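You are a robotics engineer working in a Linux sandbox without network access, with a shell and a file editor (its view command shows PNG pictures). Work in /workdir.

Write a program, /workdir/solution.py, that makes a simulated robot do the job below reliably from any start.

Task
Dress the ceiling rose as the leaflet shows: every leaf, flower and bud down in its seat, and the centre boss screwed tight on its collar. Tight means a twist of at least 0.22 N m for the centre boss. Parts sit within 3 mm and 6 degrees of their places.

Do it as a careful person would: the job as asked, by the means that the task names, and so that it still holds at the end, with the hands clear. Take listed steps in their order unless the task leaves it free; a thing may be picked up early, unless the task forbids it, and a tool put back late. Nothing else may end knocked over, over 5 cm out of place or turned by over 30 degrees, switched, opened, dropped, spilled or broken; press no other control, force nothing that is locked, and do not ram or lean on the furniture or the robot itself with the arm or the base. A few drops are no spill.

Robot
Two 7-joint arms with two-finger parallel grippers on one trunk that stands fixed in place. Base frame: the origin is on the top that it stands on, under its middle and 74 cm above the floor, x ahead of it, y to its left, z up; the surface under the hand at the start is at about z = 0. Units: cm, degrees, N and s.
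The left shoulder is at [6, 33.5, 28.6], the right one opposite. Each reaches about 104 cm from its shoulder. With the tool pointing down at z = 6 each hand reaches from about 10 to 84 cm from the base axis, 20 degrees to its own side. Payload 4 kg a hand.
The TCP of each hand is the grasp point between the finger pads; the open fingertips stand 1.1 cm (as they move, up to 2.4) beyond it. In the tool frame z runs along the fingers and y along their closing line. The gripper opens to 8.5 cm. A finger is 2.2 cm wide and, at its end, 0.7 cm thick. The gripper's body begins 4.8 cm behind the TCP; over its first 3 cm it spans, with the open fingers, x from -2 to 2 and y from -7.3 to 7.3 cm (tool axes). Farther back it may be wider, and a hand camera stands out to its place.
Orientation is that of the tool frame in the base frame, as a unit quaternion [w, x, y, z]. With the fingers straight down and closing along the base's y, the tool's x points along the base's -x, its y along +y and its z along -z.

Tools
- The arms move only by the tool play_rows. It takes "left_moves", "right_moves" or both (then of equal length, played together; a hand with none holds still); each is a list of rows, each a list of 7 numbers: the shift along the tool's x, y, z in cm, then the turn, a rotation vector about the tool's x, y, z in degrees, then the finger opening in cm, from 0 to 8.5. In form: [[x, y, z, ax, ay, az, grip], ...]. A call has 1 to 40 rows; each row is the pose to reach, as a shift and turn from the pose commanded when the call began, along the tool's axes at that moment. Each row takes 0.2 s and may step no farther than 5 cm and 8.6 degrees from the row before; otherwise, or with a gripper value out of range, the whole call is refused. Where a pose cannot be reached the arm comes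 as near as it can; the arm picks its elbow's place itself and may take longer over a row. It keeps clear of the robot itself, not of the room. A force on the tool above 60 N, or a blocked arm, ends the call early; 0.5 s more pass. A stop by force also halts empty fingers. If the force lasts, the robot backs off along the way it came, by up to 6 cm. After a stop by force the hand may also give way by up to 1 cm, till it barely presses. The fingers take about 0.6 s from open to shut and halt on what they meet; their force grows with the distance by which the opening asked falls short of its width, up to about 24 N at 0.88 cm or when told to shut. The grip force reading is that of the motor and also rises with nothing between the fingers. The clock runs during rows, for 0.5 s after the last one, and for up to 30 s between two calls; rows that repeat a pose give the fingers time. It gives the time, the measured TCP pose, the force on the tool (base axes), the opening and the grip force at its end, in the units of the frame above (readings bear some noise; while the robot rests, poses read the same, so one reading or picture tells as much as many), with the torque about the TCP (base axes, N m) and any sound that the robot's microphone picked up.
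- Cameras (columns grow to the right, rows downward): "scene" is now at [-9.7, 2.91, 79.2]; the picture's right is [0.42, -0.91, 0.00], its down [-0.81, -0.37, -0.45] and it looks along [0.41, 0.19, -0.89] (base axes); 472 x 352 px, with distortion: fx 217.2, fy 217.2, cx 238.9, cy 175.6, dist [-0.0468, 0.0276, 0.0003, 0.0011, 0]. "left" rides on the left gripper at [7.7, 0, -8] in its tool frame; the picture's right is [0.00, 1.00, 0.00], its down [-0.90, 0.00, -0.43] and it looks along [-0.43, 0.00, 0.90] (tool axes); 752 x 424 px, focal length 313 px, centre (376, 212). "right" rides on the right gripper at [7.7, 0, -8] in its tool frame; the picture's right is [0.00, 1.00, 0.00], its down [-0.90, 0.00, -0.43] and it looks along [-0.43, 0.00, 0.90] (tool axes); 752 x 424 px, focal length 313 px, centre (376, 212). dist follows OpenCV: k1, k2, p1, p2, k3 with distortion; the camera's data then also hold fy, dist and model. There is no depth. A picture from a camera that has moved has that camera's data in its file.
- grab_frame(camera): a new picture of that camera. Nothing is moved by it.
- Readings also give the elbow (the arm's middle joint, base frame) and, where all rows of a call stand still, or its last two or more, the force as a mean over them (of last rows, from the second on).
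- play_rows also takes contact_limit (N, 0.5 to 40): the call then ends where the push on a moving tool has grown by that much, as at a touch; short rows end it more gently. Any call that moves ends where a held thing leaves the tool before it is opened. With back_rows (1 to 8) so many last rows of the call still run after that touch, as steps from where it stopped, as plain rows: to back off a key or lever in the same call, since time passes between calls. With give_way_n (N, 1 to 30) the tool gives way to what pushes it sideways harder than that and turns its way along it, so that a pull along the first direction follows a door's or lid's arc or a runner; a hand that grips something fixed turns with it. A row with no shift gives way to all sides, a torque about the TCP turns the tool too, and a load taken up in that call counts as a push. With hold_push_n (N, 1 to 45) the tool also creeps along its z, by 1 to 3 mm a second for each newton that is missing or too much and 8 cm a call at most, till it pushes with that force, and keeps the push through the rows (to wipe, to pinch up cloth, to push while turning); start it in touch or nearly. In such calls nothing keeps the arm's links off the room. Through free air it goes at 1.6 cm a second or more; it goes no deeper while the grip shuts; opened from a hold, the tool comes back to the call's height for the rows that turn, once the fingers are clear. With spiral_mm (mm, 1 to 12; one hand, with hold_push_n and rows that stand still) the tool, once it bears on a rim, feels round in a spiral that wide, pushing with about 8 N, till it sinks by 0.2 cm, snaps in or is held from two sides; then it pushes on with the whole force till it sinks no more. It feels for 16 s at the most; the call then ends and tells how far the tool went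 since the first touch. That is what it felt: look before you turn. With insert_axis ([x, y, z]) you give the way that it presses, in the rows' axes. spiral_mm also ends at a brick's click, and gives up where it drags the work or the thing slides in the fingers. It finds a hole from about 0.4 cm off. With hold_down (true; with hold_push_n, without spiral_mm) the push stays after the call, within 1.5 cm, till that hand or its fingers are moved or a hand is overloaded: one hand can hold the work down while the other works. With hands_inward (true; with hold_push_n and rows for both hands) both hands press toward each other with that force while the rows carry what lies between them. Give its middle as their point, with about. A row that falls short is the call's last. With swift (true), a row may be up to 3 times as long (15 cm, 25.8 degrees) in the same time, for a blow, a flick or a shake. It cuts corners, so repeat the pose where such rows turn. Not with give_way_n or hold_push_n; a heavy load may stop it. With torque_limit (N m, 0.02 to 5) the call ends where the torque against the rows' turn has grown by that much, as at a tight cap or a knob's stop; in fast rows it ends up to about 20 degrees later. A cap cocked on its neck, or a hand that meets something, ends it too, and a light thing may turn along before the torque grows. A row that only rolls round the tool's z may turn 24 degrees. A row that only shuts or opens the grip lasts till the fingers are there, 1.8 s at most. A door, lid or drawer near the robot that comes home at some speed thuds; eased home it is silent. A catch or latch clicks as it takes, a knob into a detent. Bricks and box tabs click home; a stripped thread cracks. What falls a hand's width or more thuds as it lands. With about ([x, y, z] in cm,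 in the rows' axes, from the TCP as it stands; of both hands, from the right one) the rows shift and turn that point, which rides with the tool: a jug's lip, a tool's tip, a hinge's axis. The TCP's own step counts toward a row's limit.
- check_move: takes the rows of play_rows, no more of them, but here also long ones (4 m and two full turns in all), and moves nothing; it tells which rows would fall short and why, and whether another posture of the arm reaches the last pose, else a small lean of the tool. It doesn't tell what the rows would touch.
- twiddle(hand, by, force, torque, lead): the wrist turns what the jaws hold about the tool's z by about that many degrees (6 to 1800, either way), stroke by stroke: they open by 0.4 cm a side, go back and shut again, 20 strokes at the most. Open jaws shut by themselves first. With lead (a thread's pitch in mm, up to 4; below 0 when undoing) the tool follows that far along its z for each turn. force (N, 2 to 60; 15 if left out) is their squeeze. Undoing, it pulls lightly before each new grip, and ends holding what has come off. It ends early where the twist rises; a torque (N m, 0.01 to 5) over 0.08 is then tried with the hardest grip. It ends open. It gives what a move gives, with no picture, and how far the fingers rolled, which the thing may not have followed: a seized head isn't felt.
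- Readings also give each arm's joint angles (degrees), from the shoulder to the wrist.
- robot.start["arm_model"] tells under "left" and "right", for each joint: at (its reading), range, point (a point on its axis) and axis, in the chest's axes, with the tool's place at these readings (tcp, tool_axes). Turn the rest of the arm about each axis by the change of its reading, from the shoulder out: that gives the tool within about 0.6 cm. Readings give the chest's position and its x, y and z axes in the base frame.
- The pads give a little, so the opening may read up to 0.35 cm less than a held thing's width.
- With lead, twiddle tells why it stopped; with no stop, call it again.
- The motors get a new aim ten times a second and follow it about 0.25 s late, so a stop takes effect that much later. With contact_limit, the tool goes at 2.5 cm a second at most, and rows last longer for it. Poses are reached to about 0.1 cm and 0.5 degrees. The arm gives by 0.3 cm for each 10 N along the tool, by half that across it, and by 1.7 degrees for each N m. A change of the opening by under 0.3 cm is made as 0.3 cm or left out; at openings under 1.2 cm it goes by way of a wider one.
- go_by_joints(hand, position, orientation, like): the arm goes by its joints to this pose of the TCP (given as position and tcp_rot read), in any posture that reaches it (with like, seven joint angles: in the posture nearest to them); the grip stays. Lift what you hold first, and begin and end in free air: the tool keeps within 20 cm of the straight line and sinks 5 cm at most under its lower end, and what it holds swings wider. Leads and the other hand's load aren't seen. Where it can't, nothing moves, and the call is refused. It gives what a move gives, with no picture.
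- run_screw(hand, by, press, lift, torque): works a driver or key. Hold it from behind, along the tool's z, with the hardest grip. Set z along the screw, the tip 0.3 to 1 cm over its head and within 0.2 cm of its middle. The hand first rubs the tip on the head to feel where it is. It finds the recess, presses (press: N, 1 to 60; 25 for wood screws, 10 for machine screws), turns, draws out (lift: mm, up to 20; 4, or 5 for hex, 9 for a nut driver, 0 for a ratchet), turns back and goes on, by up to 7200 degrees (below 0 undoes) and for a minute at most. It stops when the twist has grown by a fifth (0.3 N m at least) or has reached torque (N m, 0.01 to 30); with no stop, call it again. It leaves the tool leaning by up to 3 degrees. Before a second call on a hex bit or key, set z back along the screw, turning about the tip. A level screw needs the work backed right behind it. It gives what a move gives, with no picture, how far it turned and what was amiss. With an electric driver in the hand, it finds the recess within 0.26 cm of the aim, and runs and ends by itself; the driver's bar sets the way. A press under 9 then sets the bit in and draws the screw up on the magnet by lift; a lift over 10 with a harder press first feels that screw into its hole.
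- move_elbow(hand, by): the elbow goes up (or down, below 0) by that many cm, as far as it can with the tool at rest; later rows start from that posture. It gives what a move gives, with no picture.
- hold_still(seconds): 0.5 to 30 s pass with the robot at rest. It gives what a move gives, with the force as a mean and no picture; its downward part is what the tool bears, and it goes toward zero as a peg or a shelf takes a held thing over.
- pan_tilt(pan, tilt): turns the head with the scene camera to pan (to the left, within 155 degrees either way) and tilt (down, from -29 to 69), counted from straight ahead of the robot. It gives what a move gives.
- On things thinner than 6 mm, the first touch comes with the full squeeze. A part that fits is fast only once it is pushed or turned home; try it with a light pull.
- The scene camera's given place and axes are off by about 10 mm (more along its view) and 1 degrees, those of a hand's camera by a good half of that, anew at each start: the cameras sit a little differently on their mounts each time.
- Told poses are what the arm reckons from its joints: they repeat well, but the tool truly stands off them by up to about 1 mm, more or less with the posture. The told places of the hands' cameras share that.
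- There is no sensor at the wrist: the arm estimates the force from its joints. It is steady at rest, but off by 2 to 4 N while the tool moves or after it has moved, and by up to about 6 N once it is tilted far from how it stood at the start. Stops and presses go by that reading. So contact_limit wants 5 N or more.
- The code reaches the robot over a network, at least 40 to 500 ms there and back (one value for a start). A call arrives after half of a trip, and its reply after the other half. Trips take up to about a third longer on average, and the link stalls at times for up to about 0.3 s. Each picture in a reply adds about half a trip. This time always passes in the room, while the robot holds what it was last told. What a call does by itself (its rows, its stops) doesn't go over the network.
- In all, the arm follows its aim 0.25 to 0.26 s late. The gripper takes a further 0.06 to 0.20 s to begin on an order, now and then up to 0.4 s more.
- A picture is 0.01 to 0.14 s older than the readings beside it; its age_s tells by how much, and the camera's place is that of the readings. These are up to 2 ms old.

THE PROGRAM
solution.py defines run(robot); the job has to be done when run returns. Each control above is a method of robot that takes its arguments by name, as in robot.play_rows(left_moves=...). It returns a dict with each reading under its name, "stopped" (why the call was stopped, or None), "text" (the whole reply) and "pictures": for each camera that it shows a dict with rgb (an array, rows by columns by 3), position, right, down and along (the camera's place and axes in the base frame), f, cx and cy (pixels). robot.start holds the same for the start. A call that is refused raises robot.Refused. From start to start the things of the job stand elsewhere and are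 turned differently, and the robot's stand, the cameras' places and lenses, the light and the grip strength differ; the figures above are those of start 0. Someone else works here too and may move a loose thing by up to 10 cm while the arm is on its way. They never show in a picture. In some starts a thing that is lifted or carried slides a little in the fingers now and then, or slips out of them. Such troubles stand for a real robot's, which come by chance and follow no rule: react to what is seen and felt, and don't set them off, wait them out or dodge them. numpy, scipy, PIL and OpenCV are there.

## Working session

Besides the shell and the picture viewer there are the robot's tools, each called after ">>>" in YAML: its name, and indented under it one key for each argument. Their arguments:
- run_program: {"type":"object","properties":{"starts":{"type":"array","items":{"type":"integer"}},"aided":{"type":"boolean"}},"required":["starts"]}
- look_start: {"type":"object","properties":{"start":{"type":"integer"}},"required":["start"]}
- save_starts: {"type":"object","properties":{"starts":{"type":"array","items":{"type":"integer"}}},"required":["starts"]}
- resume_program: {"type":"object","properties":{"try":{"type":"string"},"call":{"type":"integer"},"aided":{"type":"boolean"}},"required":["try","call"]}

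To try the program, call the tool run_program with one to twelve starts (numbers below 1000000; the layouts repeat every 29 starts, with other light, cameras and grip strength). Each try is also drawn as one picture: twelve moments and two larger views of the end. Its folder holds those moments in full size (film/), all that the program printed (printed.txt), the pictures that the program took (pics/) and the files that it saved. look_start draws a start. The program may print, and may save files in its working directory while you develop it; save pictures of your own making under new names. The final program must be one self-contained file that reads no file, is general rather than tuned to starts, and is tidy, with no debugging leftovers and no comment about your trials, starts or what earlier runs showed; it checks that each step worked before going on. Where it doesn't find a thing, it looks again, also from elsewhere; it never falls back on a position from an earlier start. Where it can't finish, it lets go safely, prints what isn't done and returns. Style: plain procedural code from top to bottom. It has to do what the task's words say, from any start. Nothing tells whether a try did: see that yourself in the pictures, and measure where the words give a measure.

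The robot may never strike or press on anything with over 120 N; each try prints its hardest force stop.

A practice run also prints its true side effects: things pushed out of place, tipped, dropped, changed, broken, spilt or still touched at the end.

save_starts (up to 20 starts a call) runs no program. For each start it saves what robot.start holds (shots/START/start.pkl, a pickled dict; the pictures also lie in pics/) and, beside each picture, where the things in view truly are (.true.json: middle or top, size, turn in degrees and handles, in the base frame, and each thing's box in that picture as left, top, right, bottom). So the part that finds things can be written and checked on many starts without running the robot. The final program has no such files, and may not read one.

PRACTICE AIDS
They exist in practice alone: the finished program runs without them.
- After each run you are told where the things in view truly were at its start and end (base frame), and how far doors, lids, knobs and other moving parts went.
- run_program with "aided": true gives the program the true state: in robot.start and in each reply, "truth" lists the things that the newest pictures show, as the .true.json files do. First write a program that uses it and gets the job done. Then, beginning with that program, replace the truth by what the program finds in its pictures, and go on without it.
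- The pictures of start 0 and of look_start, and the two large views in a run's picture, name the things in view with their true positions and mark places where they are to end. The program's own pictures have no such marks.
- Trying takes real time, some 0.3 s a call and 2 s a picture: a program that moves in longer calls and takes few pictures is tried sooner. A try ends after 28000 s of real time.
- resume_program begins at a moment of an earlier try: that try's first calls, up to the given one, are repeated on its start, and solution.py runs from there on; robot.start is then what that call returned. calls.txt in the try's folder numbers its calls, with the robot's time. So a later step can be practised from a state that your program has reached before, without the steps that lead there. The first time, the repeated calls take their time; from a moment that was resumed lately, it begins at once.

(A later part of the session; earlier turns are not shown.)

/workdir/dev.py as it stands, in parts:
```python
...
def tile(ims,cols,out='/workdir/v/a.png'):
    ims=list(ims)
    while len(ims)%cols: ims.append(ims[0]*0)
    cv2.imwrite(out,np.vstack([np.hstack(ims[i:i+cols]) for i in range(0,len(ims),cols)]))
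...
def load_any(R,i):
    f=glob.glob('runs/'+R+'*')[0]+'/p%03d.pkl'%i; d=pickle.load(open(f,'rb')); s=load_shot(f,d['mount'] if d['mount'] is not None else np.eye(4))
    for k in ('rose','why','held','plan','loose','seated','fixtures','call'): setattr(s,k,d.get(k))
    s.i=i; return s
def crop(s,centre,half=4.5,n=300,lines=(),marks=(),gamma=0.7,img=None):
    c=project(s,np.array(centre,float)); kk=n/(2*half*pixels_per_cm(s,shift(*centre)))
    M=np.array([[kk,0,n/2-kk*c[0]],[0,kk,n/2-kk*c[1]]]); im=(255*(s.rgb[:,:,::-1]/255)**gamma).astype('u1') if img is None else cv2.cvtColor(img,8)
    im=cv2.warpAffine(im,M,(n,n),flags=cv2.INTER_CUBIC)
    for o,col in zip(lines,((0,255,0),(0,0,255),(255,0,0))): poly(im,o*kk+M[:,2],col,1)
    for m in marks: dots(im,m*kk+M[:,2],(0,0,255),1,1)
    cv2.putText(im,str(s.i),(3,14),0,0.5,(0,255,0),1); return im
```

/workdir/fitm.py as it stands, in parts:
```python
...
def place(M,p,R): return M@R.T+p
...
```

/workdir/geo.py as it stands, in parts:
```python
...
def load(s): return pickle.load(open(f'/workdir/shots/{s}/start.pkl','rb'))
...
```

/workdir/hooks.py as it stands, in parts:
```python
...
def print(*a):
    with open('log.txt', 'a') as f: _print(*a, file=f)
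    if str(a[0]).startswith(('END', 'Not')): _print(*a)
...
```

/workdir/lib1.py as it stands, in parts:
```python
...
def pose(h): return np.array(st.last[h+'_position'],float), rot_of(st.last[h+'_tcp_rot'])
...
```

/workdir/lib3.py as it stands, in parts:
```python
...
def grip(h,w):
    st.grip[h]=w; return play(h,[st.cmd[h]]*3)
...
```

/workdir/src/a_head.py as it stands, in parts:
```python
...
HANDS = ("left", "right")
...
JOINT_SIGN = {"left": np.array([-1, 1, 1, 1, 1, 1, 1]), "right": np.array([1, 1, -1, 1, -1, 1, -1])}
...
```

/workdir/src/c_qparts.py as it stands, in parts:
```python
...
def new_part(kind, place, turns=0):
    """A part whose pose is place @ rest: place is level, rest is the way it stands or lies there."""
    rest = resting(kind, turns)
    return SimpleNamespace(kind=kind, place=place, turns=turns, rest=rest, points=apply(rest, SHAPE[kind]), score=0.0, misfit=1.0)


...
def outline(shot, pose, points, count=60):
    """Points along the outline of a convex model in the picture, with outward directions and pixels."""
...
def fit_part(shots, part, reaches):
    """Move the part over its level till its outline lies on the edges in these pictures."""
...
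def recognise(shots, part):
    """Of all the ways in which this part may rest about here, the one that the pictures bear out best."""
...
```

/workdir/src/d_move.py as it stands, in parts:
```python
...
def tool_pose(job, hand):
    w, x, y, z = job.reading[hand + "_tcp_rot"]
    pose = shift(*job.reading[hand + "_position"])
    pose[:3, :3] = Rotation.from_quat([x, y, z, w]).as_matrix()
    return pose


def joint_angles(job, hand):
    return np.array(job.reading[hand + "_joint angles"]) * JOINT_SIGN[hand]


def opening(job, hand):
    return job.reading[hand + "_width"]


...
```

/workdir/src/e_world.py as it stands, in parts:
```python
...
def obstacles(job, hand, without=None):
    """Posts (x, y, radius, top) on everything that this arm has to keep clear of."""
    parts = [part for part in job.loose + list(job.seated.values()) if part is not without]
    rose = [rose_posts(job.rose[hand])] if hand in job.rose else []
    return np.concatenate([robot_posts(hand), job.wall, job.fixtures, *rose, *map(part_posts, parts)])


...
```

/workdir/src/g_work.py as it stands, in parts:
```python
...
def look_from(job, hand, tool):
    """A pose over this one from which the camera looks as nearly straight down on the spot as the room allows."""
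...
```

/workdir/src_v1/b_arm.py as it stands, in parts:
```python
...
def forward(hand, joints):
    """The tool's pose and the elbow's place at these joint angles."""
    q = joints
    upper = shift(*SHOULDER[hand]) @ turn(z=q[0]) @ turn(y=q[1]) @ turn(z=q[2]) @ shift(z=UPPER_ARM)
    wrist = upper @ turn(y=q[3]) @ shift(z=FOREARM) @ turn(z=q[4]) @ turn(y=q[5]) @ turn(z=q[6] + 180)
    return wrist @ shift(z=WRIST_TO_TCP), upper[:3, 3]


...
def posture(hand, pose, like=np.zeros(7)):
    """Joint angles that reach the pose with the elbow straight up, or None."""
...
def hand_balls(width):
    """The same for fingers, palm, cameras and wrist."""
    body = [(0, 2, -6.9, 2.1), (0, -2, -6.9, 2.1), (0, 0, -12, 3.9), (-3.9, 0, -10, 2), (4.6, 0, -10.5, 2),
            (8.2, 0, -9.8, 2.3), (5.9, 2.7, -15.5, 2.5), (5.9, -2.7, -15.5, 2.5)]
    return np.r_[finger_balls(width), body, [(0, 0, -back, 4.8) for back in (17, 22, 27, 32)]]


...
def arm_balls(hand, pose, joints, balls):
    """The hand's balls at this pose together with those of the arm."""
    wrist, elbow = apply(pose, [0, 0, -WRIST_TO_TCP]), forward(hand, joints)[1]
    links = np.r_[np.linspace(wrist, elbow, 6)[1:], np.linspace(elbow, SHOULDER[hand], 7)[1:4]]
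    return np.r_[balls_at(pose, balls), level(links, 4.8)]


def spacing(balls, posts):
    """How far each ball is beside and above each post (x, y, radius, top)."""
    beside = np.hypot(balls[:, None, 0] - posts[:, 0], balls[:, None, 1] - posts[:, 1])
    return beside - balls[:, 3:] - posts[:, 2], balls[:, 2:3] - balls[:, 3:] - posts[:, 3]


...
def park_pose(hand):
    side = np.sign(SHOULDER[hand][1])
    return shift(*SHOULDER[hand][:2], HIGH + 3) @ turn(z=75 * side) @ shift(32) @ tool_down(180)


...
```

```bash
cd /workdir; python3 lg.py 019 | cut -c1-600 | head -70
```

```text
===== 019_start15
TRAVEL FAILED 40 left [15.2  13.24 10.  ] | TRAVEL FAILED 50 left [21.66 17.49 10.  ] | TRAVEL FAILED 170 left [-10.    30.25  34.  ]
ROUND 245 collar1 boss1 bud6 leaf6 flower6
MOVE c291 p36 t496 boss1>0 left [36.4 53.1] pitch26 w3.55 -> [ 35. -21.] s3.2 | sink 0.94
  boss [0.61] ['870.0', '521.0', '10.0']
MOVE c453 p53 t899 bud right [-9.1 -7.9] pitch16 w1.8 -> 5 s1.6 | TRAVEL FAILED 454 right [-9.33 -8.22  7.72] | PICK FAILED 454 3.07
MOVE c540 p61 t1044 bud right [-9.1 -7.9] pitch30 w1.8 -> [ 11. -13.] s2.1 | TRAVEL FAILED 578 right [ 11.28 -12.44   7.23] | TRAVEL FAILED 579 right [ 11.49 -12.66   7.23] | sink 0.01
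MOVE c722 p75 t1345 leaf left [19.5 47.8] pitch30 w4.0 -> [27. 39.] s3.2 | sink 0.03
MOVE c784 p81 t1455 leaf left [15.  36.6] pitch45 w4.0 -> [23. 35.] s1.6 | sink 0.03
MOVE c862 p87 t1587 leaf left [-6.7 39.6] pitch38 w4.0 -> [23. 35.] s3.2 | sink 0.24
MOVE c942 p93 t1722 leaf left [-5.5 20.9] pitch30 w7.6 -> [23. 39.] s2.5 | TRAVEL FAILED 956 left [-7.39 21.    8.32] | PICK FAILED 956 8.47
MOVE c956 p93 t1745 leaf left [-5.5 20.9] pitch-30 w7.6 -> [ 35. -13.] s2.1 | NOTE 975 play_rows None {'left hand out of reach, approached as far as the arm can': "row 2 (row 2: the arm would meet the robot's body; short by 2.7 cm and 0.0 degrees)" | TRAVEL FAILED 997 left [ 35.03 -12.85   6.32] | sink 0.02
MOVE c1003 p95 t1832 leaf left [-5.  19.1] pitch-30 w7.6 -> [ 35. -13.] s2.5 | TRAVEL FAILED 1014 left [ 35.07 -12.93   6.22] | sink 0.02
MOVE c1020 p97 t1861 leaf left [-5.  19.1] pitch-30 w7.6 -> [ 35. -13.] s2.5 | TRAVEL FAILED 1031 left [ 35.11 -13.02   6.33] | sink -0.01
MOVE c1037 p99 t1891 leaf left [-5.  19.1] pitch-30 w7.6 -> [ 35. -13.] s2.5 | TRAVEL FAILED 1048 left [ 34.9  -12.81   6.24] | sink 0.02
MOVE c1054 p101 t1921 leaf left [-5.  19.1] pitch-30 w7.6 -> [ 35. -13.] s2.5 | TRAVEL FAILED 1065 left [ 34.97 -13.01   6.28] | sink 0.01
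MOVE c1071 p103 t1951 leaf left [-5.  19.1] pitch-30 w7.6 -> [ 35. -13.] s2.5 | TRAVEL FAILED 1079 left [ 34.94 -13.01   6.23] | sink 0.02
MOVE c1085 p105 t1977 leaf left [-5.  19.1] pitch-30 w7.6 -> [ 35. -13.] s2.5 | TRAVEL FAILED 1093 left [ 34.91 -12.98   6.24] | sink 0.02
MOVE c1099 p107 t2003 leaf left [-5.  19.1] pitch-30 w7.6 -> [ 35. -13.] s2.5 | REFUSED 1116 go_by_joints it found no way there; nothing moved | NOTE 1131 go_by_joints stopped (left hand): the held thing left the tool; the commanded pose is now the measured one {'heard': 'thud'} | LOOK ABOUT 1132 109 [41.29 40.76 21.82] | loose 7 seated 13
MOVE c1140 p111 t2076 leaf right [31.9 34.7] pitch8 w4.0 -> 1 s1.6 | seen leaf 0>2 [31.8 34.9] 1.00 0.029 true leaf d[-0.02  0.08] z0.0 tilt180 | PICK FAILED 1157 5.37
MOVE c1157 p112 t2106 leaf2>1 right [31.8 34.9] pitch32 w7.6 -> [31. 39.] s0.9 | sink 0.22
MOVE c1181 p114 t2163 leaf1>0 left [31.  39.1] pitch32 w7.6 -> [31. 39.] s3.3 | LOOK ABOUT 1208 116 [30.93 39.29  0.  ] | seen leaf 0>1 [32.8 35.6] 0.95 0.087 true leaf d[ 0.02 -0.07] z-1.0 tilt90 | loose 7 seated 13 | PICK FAILED 1217 8.53
MOVE c1217 p118 t2226 leaf1>1 left [32.8 35.6] pitch10 w7.6 -> [31. 39.] s3.2 | sink 0.01
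MOVE c1236 p120 t2259 leaf1>0 left [31.  39.1] pitch32 w7.6 -> [31. 39.] s3.3 | LOOK ABOUT 1249 122 [30.63 39.24  0.  ] | seen leaf 0>1 [29.5 36. ] 0.98 0.098 true leaf d[ 0.02 -0.08] z-1.0 tilt90 | seen leaf 0>1 [27.2 -6.4] 0.38 0.180 | loose 7 seated 13 | PICK FAILED 1257 8.53
MOVE c1257 p124 t2290 leaf1>1 left [29.5 36. ] pitch10 w7.6 -> [27. 39.] s2.2 | sink 0.04
MOVE c1274 p126 t2321 leaf1>0 left [27.  39.1] pitch32 w7.6 -> [27. 39.] s2.3 | LOOK ABOUT 1284 128 [27.   39.42  0.  ] | seen leaf 0>1 [23.4 38.6] 0.99 0.113 true leaf d[0.   0.02] z-1.0 tilt90 | loose 7 seated 13 | PICK FAILED 1294 8.47
MOVE c1294 p130 t2352 leaf1>0 right [23.4 38.6] pitch32 w7.6 -> [ 39. -13.] s1.4 | LOOK ABOUT 1316 132 [23.84 38.28  0.  ] | seen leaf 0>1 [22.  41.8] 0.89 0.120 true leaf d[ 0.03 -0.11] z-1.0 tilt90 | seen leaf 0>0 [ 22.7 -19. ] 0.35 0.191 true flower d[ 1.67 -0.84] z0.0 tilt0 | seen leaf 0>0 [ 20.6 -16.3] 0.25 0.214 true flower d[-1.84  0.65] z0.0 tilt0 | loose 7 seated 13 | PICK FAILED 1325 8.53
MOVE c1325 p134 t2408 leaf1>1 left [22.  41.8] pitch30 w7.6 -> [27. 43.] s3.3 | sink 0.06
MOVE c1355 p136 t2462 leaf1>0 left [27.  43.1] pitch38 w7.6 -> [27. 39.] s2.7 | PICK FAILED 1363 8.53
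MOVE c1363 p137 t2473 leaf1>1 left [26.4 43.2] pitch20 w7.6 -> [27. 43.] s3.1 | sink 0.14
MOVE c1381 p139 t2504 leaf1>0 left [27.  43.1] pitch38 w7.6 -> [27. 39.] s2.7 | PICK FAILED 1388 8.47
MOVE c1388 p140 t2514 leaf1>1 left [26.5 43.2] pitch30 w7.6 -> [27. 43.] s3.2 | sink 0.03
MOVE c1409 p142 t2549 leaf1>0 left [27.  43.1] pitch38 w7.6 -> [27. 39.] s2.7 | PICK FAILED 1417 8.53
MOVE c1417 p143 t2560 leaf1>1 left [26.5 43.2] pitch20 w7.6 -> [27. 43.] s2.9 | sink 0.08
MOVE c1435 p145 t2592 leaf1>0 left [27.  43.1] pitch38 w7.6 -> [27. 39.] s2.7 | PICK FAILED 1442 8.53
MOVE c1442 p146 t2602 leaf1>1 left [26.5 43.1] pitch30 w7.6 -> [27. 43.] s3.2 | sink 0.04
MOVE c1460 p148 t2633 leaf1>0 left [27.  43.1] pitch38 w7.6 -> [27. 39.] s2.7 | PICK FAILED 1468 8.53
MOVE c1468 p149 t2644 leaf1>1 left [26.4 43.1] pitch20 w7.6 -> [27. 43.] s2.9 | sink 0.02
MOVE c1485 p151 t2675 leaf1>0 left [27.  43.1] pitch38 w7.6 -> [27. 39.] s2.7 | PICK FAILED 1492 8.53
MOVE c1492 p152 t2685 leaf1>1 left [26.4 43.1] pitch30 w7.6 -> [27. 43.] s3.2 | sink 0.05
MOVE c1510 p154 t2716 leaf1>0 left [27.  43.1] pitch38 w7.6 -> [27. 39.] s2.7 | PICK FAILED 1518 8.53
MOVE c1518 p155 t2728 leaf1>1 left [26.4 43.1] pitch20 w7.6 -> [27. 43.] s2.9 | sink 0.03
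MOVE c1538 p157 t2762 leaf1>0 left [27.  43.1] pitch38 w7.6 -> [27. 39.] s2.7 | PICK FAILED 1545 8.53
MOVE c1545 p158 t2772 leaf1>1 left [26.4 43.1] pitch30 w7.6 -> [27. 43.] s3.2 | sink 0.05
MOVE c1566 p160 t2808 leaf1>0 left [27.  43.1] pitch38 w7.6 -> [27. 39.] s2.7 | PICK FAILED 1574 8.53
MOVE c1574 p161 t2819 leaf1>1 left [26.4 43.2] pitch20 w7.6 -> [27. 43.] s2.9 | sink 0.03
MOVE c1591 p163 t2849 leaf1>0 left [27.  43.1] pitch38 w7.6 -> [27. 39.] s2.7 | PICK FAILED 1598 8.53
MOVE c1598 p164 t2859 leaf1>1 left [26.4 43.2] pitch30 w7.6 -> [27. 43.] s3.2 | sink 0.06
MOVE c1616 p166 t2890 leaf1>0 left [27.  43.1] pitch38 w7.6 -> [27. 39.] s2.7 | PICK FAILED 1624 8.53
MOVE c1624 p167 t2901 leaf1>1 left [26.4 43.1] pitch20 w7.6 -> [27. 43.] s2.9 | sink 0.38
MOVE c1642 p169 t2932 leaf1>0 left [27.  43.1] pitch38 w7.6 -> [27. 39.] s2.7 | PICK FAILED 1649 8.53
MOVE c1649 p170 t2942 leaf1>1 left [26.4 43. ] pitch30 w7.6 -> [27. 43.] s3.2 | sink 0.45
MOVE c1670 p172 t2976 leaf1>0 left [27.  43.1] pitch38 w7.6 -> [27. 39.] s2.7 | PICK FAILED 1678 8.53
MOVE c1678 p173 t2988 leaf1>1 left [26.8 43.1] pitch20 w7.6 -> [27. 43.] s3.1 | sink 0.11
MOVE c1696 p175 t3019 leaf1>0 left [27.  43.1] pitch38 w7.6 -> [27. 39.] s2.7 | PICK FAILED 1703 8.53
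MOVE c1703 p176 t3029 leaf1>1 left [26.4 43.1] pitch30 w7.6 -> [27. 43.] s3.2 | sink 0.06
MOVE c1721 p178 t3060 leaf1>0 left [27.  43.1] pitch38 w7.6 -> [27. 39.] s2.7 | PICK FAILED 1729 8.53
MOVE c1729 p179 t3072 leaf1>1 left [26.5 43.2] pitch20 w7.6 -> [27. 43.] s2.9 | sink 0.01
MOVE c1749 p181 t3105 leaf1>0 left [27.  43.1] pitch38 w7.6 -> [27. 39.] s2.7 | PICK FAILED 1756 8.53
MOVE c1756 p182 t3115 leaf1>1 left [26.5 43.1] pitch30 w7.6 -> [27. 43.] s3.2 | sink 0.04
MOVE c1774 p184 t3147 leaf1>0 left [27.  43.1] pitch38 w7.6 -> [27. 39.] s2.7 | PICK FAILED 1782 8.53
MOVE c1782 p185 t3158 leaf1>1 left [26.4 43.1] pitch20 w7.6 -> [27. 43.] s2.9 | sink 0.03
MOVE c1802 p187 t3192 leaf1>0 left [27.  43.1] pitch38 w7.6 -> [27. 39.] s2.7 | PICK FAILED 1809 8.53
MOVE c1809 p188 t3202 leaf1>1 left [26.5 43.1] pitch30 w7.6 -> [27. 43.] s3.2 | sink 0.02
MOVE c1830 p190 t3238 leaf1>0 left [27.  43.1] pitch38 w7.6 -> [27. 39.] s2.7 | PICK FAILED 1838 8.53
MOVE c1838 p191 t3249 leaf1>1 left [26.4 43.2] pitch30 w7.6 -> [27. 43.] s3.2 | sink 0.01
MOVE c1857 p193 t3282 leaf1>0 left [27.  43.1] pitch38 w7.6 -> [27. 39.] s2.7 | PICK FAILED 1865 8.53
MOVE c1865 p194 t3293 leaf1>1 left [26.5 43.2] pitch20 w7.6 -> [27. 43.] s3.0 | sink 0.07
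MOVE c1882 p196 t3323 leaf1>0 left [27.  43.1] pitch38 w7.6 -> [27. 39.] s2.7 | PICK FAILED 1889 8.53
MOVE c1889 p197 t3333 leaf1>1 left [26.5 43.2] pitch30 w7.6 -> [27. 43.] s3.2 | sink 0.05
```

View /workdir/runs/019_start15/film.png

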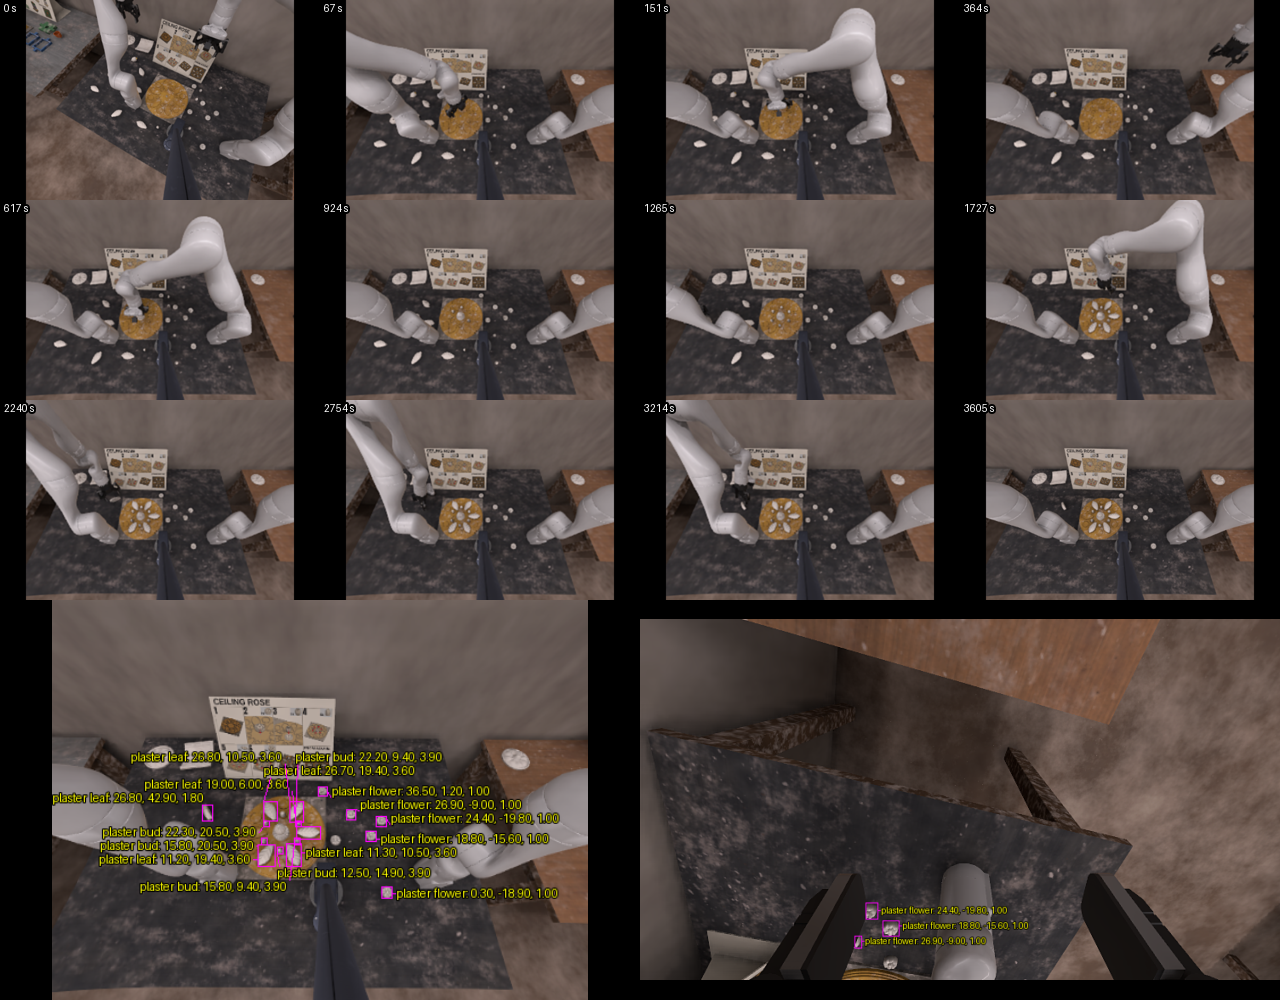

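```bash
cd /workdir; python3 lg.py 019_start19 | cut -c1-500; for r in 019_start19 019_start15 013_start0 013_start7 013_start20 013_start23 013_start26; do echo $r $(stat -c %y runs/$r/p000.pkl | cut -c12-19) $(stat -c %y runs/$r/log.txt | cut -c12-19) $(stat -c %y runs/$r/film.png | cut -c12-19) $(wc -l < runs/$r/calls.txt); done; grep -E '^(45[0-5]|57[4-9]|95[0-7]|97[0-9]|98[0-9]|99[0-8]) ' runs/019_start15/trace.txt | cut -c1-250
```

```text
===== 019_start19
ROUND 191 collar1 boss1 bud6 leaf6 flower6
MOVE c223 p37 t366 boss1>1 right [11.2  2.9] pitch20 w3.55 -> [18. 16.] s3.1 | sink 0.04
MOVE c244 p39 t400 boss1>0 left [18.  15.9] pitch26 w3.55 -> [18. 16.] s3.2 | REFUSED 274 go_by_joints it found no way there; nothing moved | REFUSED 283 go_by_joints it found no way there; nothing moved | REFUSED 284 go_by_joints it found no way there; nothing moved | TRAVEL FAILED 284 left [19.13 16.59  6.9 ] | sink 0.37
MOVE c296 p41 t487 boss1>0 left [18.  15.9] pitch26 w3.55 -> [14. 12.] s3.3 | TRAVEL FAILED 307 left [12.77 11.96  6.84] | sink 0.03
MOVE c313 p43 t518 boss1>0 left [18.  15.9] pitch26 w3.55 -> [14. 16.] s3.3 | REFUSED 326 go_by_joints it found no way there; nothing moved | REFUSED 327 go_by_joints it found no way there; nothing moved | sink 0.03
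  boss [0.68, 0.66] ['820.0', '542.0', '0.0']
MOVE c723 p92 t1286 leaf right [  5.  -16.6] pitch-46 w7.6 -> [18.  4.] s3.2 | TRAVEL FAILED 724 right [  2.22 -16.14   7.72] | PICK FAILED 724 8.53
MOVE c724 p92 t1289 leaf left [  5.  -16.6] pitch-20 w7.6 -> [ 10. -12.] s2.2 | sink 0.06
MOVE c968 p118 t1668 flower left [ 14.5 -25.3] pitch8 w3.4 -> 4 s0.9 | NO LOCAL ROSE | sink 0.02 | felt True 0.02 | sits True 0.01 0.99 true flower d[-0.    0.08] z2.6 tilt0
AT ROSE 1028 124 seated 20 strays [] missing []
END 1037 124 1776.2 seated 20 cpu 46
clean moves 18 spirals 7
019_start19 22:14:33 22:40:50 00:00:00 1037
019_start15 22:14:37 23:03:22 00:00:00 2055
013_start0 18:24:11 00:00:00 176
013_start7 18:24:09 00:00:00 164
013_start20 18:24:22 00:00:00 174
013_start23 18:24:08 00:00:00 157
013_start26 18:24:08 00:00:00 152
450 play_ right  -> [25.47, 14.96, 5.6] [68.2, 44.4, 1.0, 90.3, -1.3, 45.4, -82.2] w2.49 F[1.5, -2.0, 0.9] 
451 play_ right  -> [25.5, 14.96, 10.13] [68.2, 40.3, 1.1, 88.3, -1.2, 51.5, -82.2] w2.49 F[1.3, -0.6, 0.8] 
452 go_by right [25.4 14.9 12.6] [ 68.  38.  -0.  87.  -0.  55. -83.] -> [25.48, 14.93, 12.62] [68.3, 38.2, 1.2, 87.0, -1.2, 54.9, -82.3] w2.49 F[1.3, -0.1, 1.0] 
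454 play_ right  -> [25.46, 14.94, 12.58] [68.8, 38.1, 1.4, 87.1, -0.8, 54.6, -82.8] w3.07 F[1.1, -0.2, 1.2] 
455 go_by right [35.   8.4 17.3] [ 55.  33.  -0.  86.   0.  60. -76.] -> [34.98, 8.47, 17.26] [55.8, 33.3, 1.4, 86.3, -0.8, 60.1, -75.2] w3.07 F[0.5, -0.7, 0.2] 
574 play_ right  -> [-9.35, -8.28, 6.91] [152.4, 32.4, 0.6, 133.3, 51.5, 37.0, 22.8] w3.07 F[1.7, 0.1, 0.0] 
576 play_ right  -> [-9.32, -8.29, 3.03] [154.3, 39.4, 3.6, 133.9, 58.1, 30.8, 14.7] w3.07 F[1.6, 0.1, -1.4] 
577 play_ right  -> [-9.34, -8.28, 3.05] [154.3, 39.3, 3.6, 133.9, 58.1, 30.8, 14.7] w1.77 F[1.5, 0.1, -1.2] 
578 play_ right  -> [-9.34, -8.35, 7.19] [150.7, 31.8, -1.2, 132.9, 50.8, 38.1, 23.8] w1.77 F[1.7, -1.4, -1.4] 
579 play_ right  -> [-9.36, -8.35, 9.2] [149.2, 28.3, -3.2, 132.1, 47.6, 41.7, 28.0] w1.77 F[1.2, -1.4, -1.4] 
950 go_by right [ 48.2 -39.2  25.7] [ -8.  19.  -0.  93.  -0.  68. -47.] -> [48.27, -39.17, 25.81] [-8.0, 18.8, 1.0, 93.0, -0.8, 68.3, -46.0] w4.84 F[0.4, -0.7, -1.0] 
951 go_by right [ 43.9 -48.   28. ] [-22.  15.  -0.  94.  -0.  71. -37.] -> [43.85, -48.04, 28.02] [-22.0, 15.2, 0.2, 93.8, -0.5, 71.1, -36.9] w4.84 F[1.6, -0.6, -0.2] 
952 go_by right [ 37.7 -55.2  30.2] [-35.  12.  -0.  94.  -0.  74. -28.] -> [37.68, -55.19, 30.3] [-34.2, 11.5, 1.5, 94.3, -0.6, 74.2, -27.3] w4.84 F[0.8, 0.0, -0.5] 
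953 go_by right [ 30.3 -60.3  32.5] [-48.   8.  -0.  94.  -0.  78. -19.] -> [30.29, -60.3, 32.51] [-48.3, 8.0, 0.5, 94.5, -0.4, 77.5, -18.0] w4.84 F[1.6, 0.4, -0.3] 
954 go_by right [ 22.3 -63.2  34.7] [-62.   4.  -0.  94.  -0.  81.  -9.] -> [22.26, -63.22, 34.8] [-62.5, 4.4, -0.4, 94.3, -0.2, 81.2, -8.8] w4.84 F[0.6, -0.1, 0.0] 
955 go_by right [ 14.3 -63.9  37. ] [-75.   1.  -0.  94.   0.  85.   0.] -> [14.3, -63.88, 37.03] [-69.0, 0.7, 6.5, 94.2, -0.3, 85.1, 0.5] w4.84 F[1.6, -1.9, -1.2] 
956 play_ left  -> [14.28, 63.93, 36.98] [-68.1, 0.7, 7.4, 94.3, -0.3, 84.9, 0.6] w8.47 F[0.5, -1.1, -1.1] 
957 play_ left  -> [14.28, 63.93, 36.98] [-68.1, 0.7, 7.4, 94.3, -0.3, 84.9, 0.6] w8.47 F[0.3, -0.9, -1.3] 
970 go_by left [ 7.8 21.8 38.1] [ 104.  -13.    0.  109.    9.  106. -119.] -> [7.84, 21.79, 38.14] [98.6, -13.3, -3.9, 108.5, 8.7, 105.7, -117.0] w8.47 F[-0.2, -0.9, 0.7] 
971 go_by left [ 6.2 23.  38.4] [ 118.  -15.    0.  110.   10.  108. -128.] -> [6.2, 23.05, 38.45] [112.4, -14.8, -4.0, 109.6, 9.5, 107.4, -125.8] w8.47 F[-1.1, 0.8, 0.3] 
972 go_by left [ 5.2 24.3 38.7] [ 132.  -16.    0.  111.   10.  110. -137.] -> [5.21, 24.31, 38.77] [125.2, -16.1, -4.8, 110.6, 10.6, 109.2, -134.1] w8.47 F[-1.8, 1.6, -0.3] 
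973 go_by left [ 4.7 25.3 39.1] [ 146.  -17.    0.  112.   11.  112. -146.] -> [4.74, 25.33, 39.1] [138.3, -17.4, -4.9, 111.5, 11.5, 110.9, -142.2] w8.47 F[-1.0, 2.0, -0.9] 
974 go_by left [ 4.7 26.1 38.6] [ 160.  -19.    0.  114.   12.  112. -155.] -> [4.66, 26.1, 38.56] [151.4, -18.6, -5.2, 114.1, 12.4, 111.1, -151.0] w8.47 F[0.2, 0.2, 0.6] 
975 play_ left  -> [4.64, 26.08, 35.87] [100.3, -24.4, -34.1, 118.0, 10.5, 101.1, -126.3] w8.47 F[-0.1, 0.8, 0.6] 
976 play_ left  -> [4.69, 26.12, 39.16] [99.8, -25.1, -32.4, 112.3, 11.7, 106.6, -122.9] w8.47 F[-1.6, 1.3, 1.3] 
977 go_by left [ 2.1 23.6 37.3] [ 112.  -17.  -27.  117.   11.   98. -133.] -> [2.11, 23.55, 37.27] [106.7, -18.4, -29.9, 112.4, 10.6, 101.9, -129.0] w8.47 F[-2.9, 1.1, -1.0] 
978 go_by left [-1.  21.8 32.1] [ 125.  -10.  -20.  115.   11.   95. -140.] -> [-1.04, 21.75, 32.07] [119.5, -9.4, -25.3, 116.9, 10.4, 92.4, -140.4] w8.47 F[-3.8, 1.3, -0.7] 
979 go_by left [-4.5 20.7 30.3] [ 152.   -2.    0.  116.   11.   90. -149.] -> [-4.54, 20.7, 30.28] [140.9, -2.3, -9.9, 115.5, 10.7, 89.7, -147.9] w8.47 F[-1.7, -0.3, -0.1] 
980 go_by left [-8.1 20.5 28.4] [ 156.    4.    0.  113.   10.   88. -154.] -> [-8.09, 20.49, 28.4] [151.3, 4.5, -4.4, 113.2, 10.7, 87.7, -154.1] w8.47 F[0.5, 2.7, -3.3] 
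981 go_by left [-11.6  20.9  26.5] [ 161.   11.    0.  111.   11.   86. -161.] -> [-11.6, 20.93, 26.55] [158.3, 11.2, -3.2, 110.4, 11.2, 86.6, -161.7] w8.47 F[-0.5, 0.6, -0.5] 
982 go_by left [-22.4  30.6  23.9] [ 161.   11.    0.  111.  -14.   73. -138.] -> [-22.34, 30.55, 23.88] [156.3, 11.6, -5.1, 110.6, -12.8, 72.3, -139.1] w8.47 F[-1.2, -1.2, -0.5] 
983 go_by left [-34.3  34.2  21.3] [ 161.   15.    0.  116.  -38.   50. -114.] -> [-34.31, 34.28, 21.27] [156.9, 15.8, -4.3, 115.3, -36.5, 49.6, -115.2] w8.47 F[-0.8, -0.8, 1.3] 
984 go_by left [-43.1  29.8  18.7] [160.  21.   0. 121. -68.  28. -83.] -> [-43.11, 29.84, 18.74] [156.9, 20.8, -4.1, 120.6, -66.9, 26.9, -83.8] w8.47 F[-0.6, -0.1, -0.5] 
985 go_by left [-44.2  20.5  16.1] [160.  23.   0. 123. -99.  10. -53.] -> [-44.2, 20.44, 16.11] [158.7, 23.3, -1.1, 123.5, -100.5, 10.3, -51.1] w8.47 F[-1.9, -0.9, 0.1] 
986 go_by left [-36.1  12.7  13.5] [ 160.   25.    0.  126. -114.   -9.  -39.] -> [-36.06, 12.63, 13.54] [152.7, 22.9, -8.7, 124.6, -119.1, -13.4, -32.7] w8.47 F[-4.5, 1.1, 0.7] 
987 go_by left [-21.6  12.3  10.9] [ 159.   23.    0.  127. -146.  -33.   -6.] -> [-21.62, 12.27, 10.93] [155.9, 22.8, -4.2, 126.9, -142.9, -34.1, -9.2] w8.47 F[-0.5, -0.5, -0.2] 
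988 go_by left [-7.4 21.   8.3] [ 159.   30.    0.  132. -164.  -47.   10.] -> [-7.34, 21.02, 8.29] [154.7, 30.3, -5.2, 131.7, -161.0, -47.7, 6.9] w8.47 F[-1.9, -0.2, -1.9] 
990 play_ left  -> [-5.58, 21.01, 6.13] [150.4, 34.0, -10.3, 135.4, -153.4, -42.5, -0.3] w8.47 F[-0.7, -0.5, 1.7] 
991 play_ left  -> [-5.48, 20.99, 6.17] [149.3, 34.1, -12.2, 135.7, -151.8, -42.8, -2.7] w8.47 F[-1.2, 1.1, 0.4] 
992 play_ left  -> [-5.57, 20.98, 6.03] [147.7, 34.5, -13.9, 135.4, -151.2, -43.2, -3.1] w8.47 F[-2.5, -0.2, -0.6] 
993 play_ left  -> [-5.52, 21.03, 6.03] [147.7, 34.6, -13.9, 135.5, -151.2, -43.2, -3.2] w8.47 F[-0.8, 0.6, 0.9] 
995 play_ left  -> [-5.52, 21.0, 2.12] [150.4, 41.7, -10.5, 136.4, -145.6, -35.4, -9.2] w8.47 F[-0.4, 0.0, 0.3] 
996 play_ left  -> [-5.53, 21.0, 2.14] [150.4, 41.6, -10.5, 136.4, -145.6, -35.5, -9.3] w7.6 F[0.3, 0.8, 0.9] 
997 play_ left  -> [-5.58, 21.01, 6.32] [147.6, 33.9, -14.3, 135.5, -151.2, -43.6, -3.5] w7.6 F[-1.9, 0.5, -0.2] 
998 play_ left  -> [-5.52, 21.03, 8.31] [146.0, 30.3, -16.3, 134.9, -153.4, -47.6, -1.1] w7.6 F[-1.0, 0.2, 0.1] stat: cannot statx 'runs/013_start0/log.txt': No such file or directory
stat: cannot statx 'runs/013_start7/log.txt': No such file or directory
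stat: cannot statx 'runs/013_start20/log.txt': No such file or directory
stat: cannot statx 'runs/013_start23/log.txt': No such file or directory
stat: cannot statx 'runs/013_start26/log.txt': No such file or directory
```

```bash
cd /workdir; export OMP_NUM_THREADS=1; cat > t.py <<'E'
from dev import *
ims=[]
for i in (111,112,113,114,115,118,119,120,126,136,137,138):
    s=load_any('019_start15',i)
    if s.plan is None: continue
    p=s.plan.part; 
    ims.append(crop(s,p.place[:3,3]+[0,0,1.5],6,300,[outline(s,p.place,p.points)[2]]))
    r=recognise([s],p); q=new_part(p.kind,p.place,p.turns); fit_part([s],q,(.7,.4,.2))
    print(i,s.why,p.turns,'first',round(q.score,2),round(q.misfit,3),q.place[:2,3],'rec',r.turns,round(r.score,2),round(r.misfit,3),r.place[:2,3])
tile(ims,4)
E
python3 t.py
```

```text
111 take_aim 0 first 0.87 0.13 [31.708 35.052] rec 2 1.0 0.029 [31.821 34.916]
112 take_aim 2 first 1.0 0.025 [31.734 34.866] rec 2 1.0 0.025 [31.734 34.866]
113 pick_up 2 first 1.0 0.027 [31.726 34.875] rec 2 1.0 0.027 [31.726 34.875]
114 take_aim 1 first 0.93 0.086 [30.93  39.284] rec 1 0.92 0.086 [30.93 39.29]
115 pick_up 1 first 0.7 0.14 [30.917 39.273] rec 1 0.7 0.134 [31.017 39.289]
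118 take_aim 1 first 0.97 0.077 [32.766 35.76 ] rec 1 0.97 0.077 [32.766 35.76 ]
119 pick_up 1 first 0.93 0.08 [32.744 35.815] rec 1 0.93 0.08 [32.744 35.816]
120 take_aim 1 first 0.88 0.096 [30.631 39.236] rec 1 0.87 0.096 [30.634 39.242]
126 take_aim 1 first 0.84 0.085 [27.003 39.419] rec 1 0.84 0.085 [27.004 39.418]
136 take_aim 1 first 0.85 0.087 [26.442 43.179] rec 1 0.87 0.089 [26.449 43.204]
137 take_aim 1 first 0.95 0.068 [26.861 43.107] rec 1 0.95 0.067 [26.852 43.101]
138 pick_up 1 first 0.93 0.066 [26.762 43.052] rec 1 0.93 0.066 [26.762 43.051]
```

View /workdir/v/a.png

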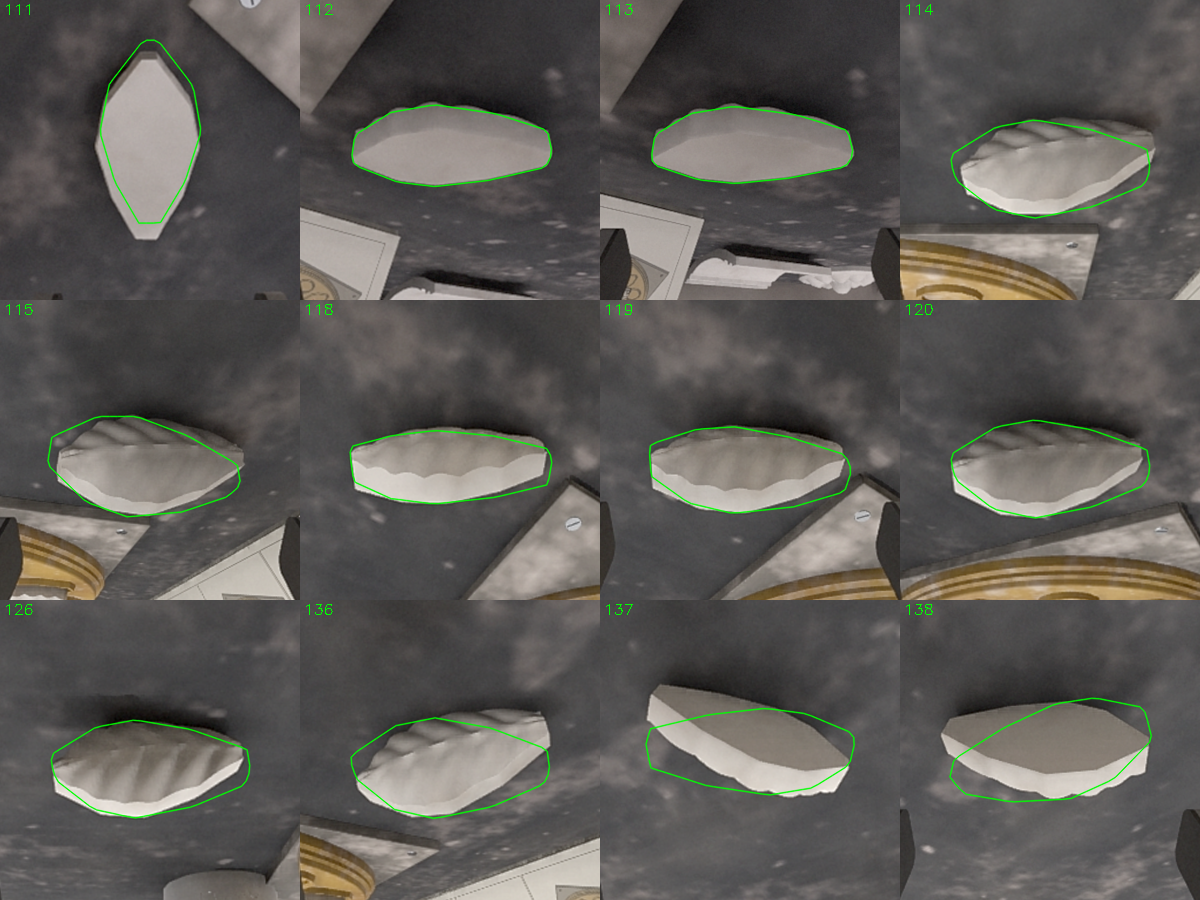

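```bash
cd /workdir; grep -B2 -A1 REFUSED runs/019_start19/trace.txt | cut -c1-200 | sed 's/ F\[.*//' ; grep -B2 -A1 REFUSED runs/019_start15/trace.txt | cut -c1-200| sed 's/ F\[.*//'; grep -E '^(30[5-9]) ' runs/019_start19/trace.txt | cut -c1-200| sed 's/ F\[.*//'
```

```text
273 go_by left [36.5  5.5  8. ] [ 46.  40.  -1. 125.  58.   8.   5.] -> [36.54, 5.55, 7.96] [32.1, 30.0, -19.3, 122.2, 42.5, 24.3, 22.2] w3.48
274 go_by left [37.7  2.8  7.9] [ 36.  44.  -1. 124.  80. -11.   3.] -> [37.63, 2.72, 7.9] [6.0, 37.9, -42.4, 120.7, 46.9, 19.6, 38.6] w3.48
274 go_by left [33.8  3.3  7.9] [ 25.  48.  -0. 122. 103. -29.   1.] -> REFUSED
275 go_by left [36.  14.7 11.6] [  7.  38. -32. 117.  27.  38.  69.] -> [36.02, 14.76, 11.67] [1.5, 30.9, -38.1, 114.2, 20.9, 47.7, 73.0] w3.48
--
282 go_by left [54.3 33.5 14.8] [  6.  47.   0. 113.  56.  13.  78.] -> [54.3, 33.52, 14.83] [-10.2, 28.6, -22.9, 106.8, 35.8, 39.9, 102.9] w3.48
283 go_by left [55.  24.4 12.8] [  6.  49.   0. 115.  79.  -7.  58.] -> [54.94, 24.45, 12.82] [-24.3, 35.6, -43.3, 109.6, 37.7, 29.5, 102.7] w3.48
283 go_by left [47.  15.6 10.9] [  5.  52.   0. 116. 102. -27.  38.] -> REFUSED
284 go_by left [58.2 18.1 13.8] [-15.  36. -35. 114.  56.   9.  80.] -> [58.14, 18.12, 13.8] [-18.5, 35.5, -40.0, 113.2, 54.4, 13.5, 82.5] w3.48
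284 go_by left [54.2  8.7 14.7] [ -6.  36. -26. 119.  75. -11.  58.] -> REFUSED
285 play_ left  -> [58.12, 18.13, 15.73] [-22.1, 34.9, -45.5, 111.9, 51.5, 17.6, 85.6] w3.48
--
325 go_by left [34.5  8.1  8. ] [ 46.  40.  -1. 128.  58.  10.   7.] -> [34.47, 8.09, 8.0] [31.4, 28.7, -20.7, 124.5, 40.7, 27.2, 25.8] w3.48
326 go_by left [34.8  5.9  7.9] [ 36.  44.  -1. 127.  80.  -8.   6.] -> [34.78, 5.94, 7.88] [3.6, 36.5, -45.8, 123.9, 46.5, 24.4, 39.3] w3.48
326 go_by left [30.3  6.3  7.9] [ 25.  48.  -1. 127. 101. -26.   5.] -> REFUSED
327 go_by left [41.6  3.6  9. ] [  2.  38. -37. 124.  68.   5.  31.] -> [41.59, 3.61, 8.98] [-3.0, 38.9, -44.0, 123.4, 65.2, 10.2, 34.1] w3.48
327 go_by left [41.8  2.8 10. ] [  0.  40. -27. 124.  90. -14.  22.] -> REFUSED
328 go_by left [43.   2.7 11.1] [ -4.  39. -33. 124.  89. -12.  24.] -> [43.0, 2.78, 11.15] [-4.6, 37.0, -33.6, 124.1, 97.1, -11.7, 15.0] w3.48
1115 go_by left [-18.9  39.2  28.9] [ 160.  -11.    0.  127.  -31.   66. -129.] -> [-18.88, 39.15, 28.92] [152.1, -11.2, -5.7, 126.7, -31.8, 66.8, -126.9] w7.6
1116 go_by left [-4.7 36.7 39.3] [ 161.  -20.    0.  109.  -14.  106. -150.] -> [-4.67, 36.63, 39.39] [150.9, -19.9, -5.3, 109.3, -14.1, 107.0, -144.6] w7.6
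1116 go_by left [ 8.2 28.6 42.2] [ 161.  -18.    0.  138.    9.   89. -164.] -> REFUSED
1117 go_by left [-6.7 32.1 37.9] [ 145.  -18.    0.  110.  -12.  102. -137.] -> [-6.65, 32.14, 37.86] [142.8, -17.8, -1.3, 110.5, -12.5, 101.8, -135.5] w7.6
305 play_ left  -> [18.07, 16.05, 3.03] [68.5, 38.4, 0.9, 129.2, 14.2, 37.7, 9.2] w4.76
306 play_ left  -> [18.07, 16.04, 3.05] [68.5, 38.3, 0.9, 129.2, 14.2, 37.7, 9.2] w3.48
307 play_ left  -> [18.08, 16.07, 7.32] [67.4, 31.3, -0.4, 128.1, 13.1, 45.8, 10.9] w3.48
308 play_ left  -> [18.05, 16.1, 9.31] [67.1, 28.0, -1.0, 127.4, 12.5, 49.7, 11.8] w3.48
309 go_by left [18.  15.8  7.2] [ 68.  32.   0. 128.  13.  46.  11.] -> [18.05, 15.77, 7.24] [67.4, 31.6, -0.8, 127.6, 13.1, 46.1, 10.6] w3.48
```

```bash
cd /workdir; export OMP_NUM_THREADS=1; cat >> dev.py <<'E'
def load_job(R,c):
    job=SimpleNamespace(**pickle.load(open(glob.glob('runs/'+R+'*')[0]+'/job%04d.pkl'%c,'rb'))); job.reading={}
    for h in HANDS: put(job,h,park_pose(h),width=job.grip[h])
    return job
def put(job,h,pose,q=None,width=None):
    q=posture(h,pose) if q is None else q; x,y,z,w=Rotation.from_matrix(pose[:3,:3]).as_quat()
    job.reading.update({h+'_position':pose[:3,3].tolist(),h+'_tcp_rot':[w,x,y,z],h+'_joint angles':(q*JOINT_SIGN[h]).tolist()})
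    if width is not None: job.reading[h+'_width']=width
E
cat > t.py <<'E'
from dev import *
for R,c in (('019_start15',942),('019_start15',453),('019_start19',723)):
    job=load_job(R,c); p=job.plan; h=p.hand; job.reading[h+'_width']=min(8.5,p.hold.width+1.3)
    tool=p.place@p.hold.tool; goal=look_from(job,h,tool); print(R,c,'q tool',posture(h,tool).round(),'goal',posture(h,goal).round())
    start,first,last=tool_pose(job,h),joint_angles(job,h),posture(h,goal); balls=hand_balls(opening(job,h)); posts=np.r_[obstacles(job,h),[(0,0,300,2.6)]]
    for t in np.linspace(0,1,11):
        q=first+(last-first)*t; pose=forward(h,q)[0]; B=arm_balls(h,pose,q,balls); tall=posts[posts[:,3]>30]; S=np.maximum(*spacing(B,tall)); i,j=np.unravel_index(S.argmin(),S.shape)
        print('  ',q.round(),pose[:3,3].round(),round(S.min(),1),B[i].round(),tall[j].round())
E
python3 t.py
```

```text
019_start15 942 q tool [-158.   41.    0.  136.   24.   33.    2.] goal [-159.   30.    0.  132.   16.   47.   10.]
   [75.  1.  0. 94.  0. 85.  0.] [14. 64. 37.] 8.8 [ 6. 33. 50.  5.] [ 6. 33.  6. 36.]
   [52.  4.  0. 98.  2. 81.  1.] [25. 59. 33.] 8.8 [ 7. 34. 50.  5.] [ 6. 33.  6. 36.]
   [ 28.   7.   0. 102.   3.  77.   2.] [33. 50. 30.] 8.7 [ 8. 34. 49.  5.] [ 6. 33.  6. 36.]
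   [  5.  10.   0. 105.   5.  74.   3.] [37. 38. 26.] 8.5 [10. 33. 49.  5.] [ 6. 33.  6. 36.]
   [-19.  13.   0. 109.   7.  70.   4.] [35. 27. 23.] 8.3 [10. 32. 49.  5.] [ 6. 33.  6. 36.]
   [-42.  15.   0. 113.   8.  66.   5.] [30. 17. 20.] 8.0 [10. 29. 49.  5.] [ 6. 33.  6. 36.]
   [-65.  18.   0. 117.  10.  62.   6.] [21. 11. 17.] 7.7 [ 9. 27. 49.  5.] [ 6. 33.  6. 36.]
   [-89.  21.   0. 120.  11.  59.   7.] [12.  9. 14.] -1.4 [ 7. -2. 44.  5.] [ 0.  0.  4. 85.]
   [-112.   24.    0.  124.   13.   55.    8.] [ 3. 10. 12.] -5.8 [-7.  1. 41.  5.] [-5.  0.  4. 85.]
   [-136.   27.    0.  128.   15.   51.    9.] [-4. 15. 10.] 2.5 [-14.   8.  21.   2.] [-10.   0.   4.  85.]
   [-159.   30.    0.  132.   16.   47.   10.] [-7. 21.  8.] 6.0 [-4. 29. 47.  5.] [ 6. 33.  6. 36.]
019_start15 453 q tool [139.  32.   0. 140. -73.  17. -27.] goal [139.  23.   0. 138. -46.  22. -56.]
   [-75.   1.   0.  94.  -0.  85.   0.] [ 14. -64.  37.] 8.8 [  6. -33.  50.   5.] [  6. -33.   6.  36.]
   [-54.   3.   0.  98.  -5.  79.  -6.] [ 24. -61.  33.] 8.8 [  7. -34.  50.   5.] [  6. -33.   6.  36.]
   [-32.   5.   0. 103.  -9.  73. -11.] [ 32. -55.  30.] 8.7 [  8. -34.  50.   5.] [  6. -33.   6.  36.]
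   [-11.   8.   0. 107. -14.  66. -17.] [ 38. -46.  27.] 8.6 [  9. -34.  49.   5.] [  6. -33.   6.  36.]
   [ 10.  10.   0. 112. -18.  60. -22.] [ 41. -35.  24.] 8.5 [ 10. -32.  49.   5.] [  6. -33.   6.  36.]
   [ 32.  12.   0. 116. -23.  54. -28.] [ 40. -23.  21.] 8.3 [ 10. -31.  49.   5.] [  6. -33.   6.  36.]
   [ 53.  14.   0. 121. -27.  47. -33.] [ 34. -13.  18.] 8.2 [  9. -29.  49.   5.] [  6. -33.   6.  36.]
   [ 74.  16.   0. 125. -32.  41. -39.] [25. -5. 15.] 6.0 [14. -3. 45.  5.] [ 0.  0.  4. 85.]
   [ 96.  19.   0. 129. -36.  35. -45.] [13. -1. 13.] -4.3 [ 3. -3. 43.  5.] [ 0.  0.  4. 85.]
   [117.  21.   0. 134. -41.  29. -50.] [ 1. -2. 10.] -4.1 [-1.  0. 12.  1.] [ 0.  0.  4. 85.]
   [139.  23.   0. 138. -46.  22. -56.] [-9. -8.  8.] 1.5 [-9. -7. 18.  2.] [-10.   0.   4.  85.]
019_start19 723 q tool [139.  51.   0. 132. 147. -43.   3.] goal [141.  41.   0. 129. 155. -55.  -6.]
   [-75.   1.   0.  94.  -0.  85.   0.] [ 14. -64.  37.] 8.8 [  6. -33.  50.   5.] [  6. -33.   6.  36.]
   [-53.   5.   0.  97.  15.  71.  -1.] [ 35. -59.  34.] 8.7 [  7. -34.  50.   5.] [  6. -33.   6.  36.]
   [-32.   9.   0. 101.  31.  57.  -1.] [ 51. -45.  33.] 8.6 [  9. -35.  49.   5.] [  6. -33.   6.  36.]
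   [-10.  13.   0. 104.  46.  43.  -2.] [ 59. -27.  32.] 8.3 [ 11. -34.  49.   5.] [  6. -33.   6.  36.]
   [ 11.  17.   0. 108.  62.  29.  -2.] [58. -9. 29.] 7.9 [ 12. -32.  49.   5.] [  6. -33.   6.  36.]
   [ 33.  21.   0. 111.  77.  15.  -3.] [51.  6. 25.] 7.4 [ 12. -29.  48.   5.] [  6. -33.   6.  36.]
   [ 55.  25.   0. 115.  93.   1.  -3.] [39. 15. 19.] 6.8 [ 11. -26.  48.   5.] [  6. -33.   6.  36.]
   [ 76.  29.   0. 118. 108. -13.  -4.] [25. 16. 12.] 5.4 [13. -3. 49.  5.] [ 0.  0.  4. 85.]
   [ 98.  33.   0. 122. 124. -27.  -5.] [12.  9.  7.] -6.8 [ 1.  0. 41.  5.] [ 0.  0.  4. 85.]
   [119.  37.   0. 125. 139. -41.  -5.] [ 4. -3.  5.] -6.0 [-9. -3. 29.  5.] [-10.   0.   4.  85.]
   [141.  41.   0. 129. 155. -55.  -6.] [  2. -16.   8.] 3.6 [ -5. -24.  44.   5.] [  6. -33.   6.  36.]
```

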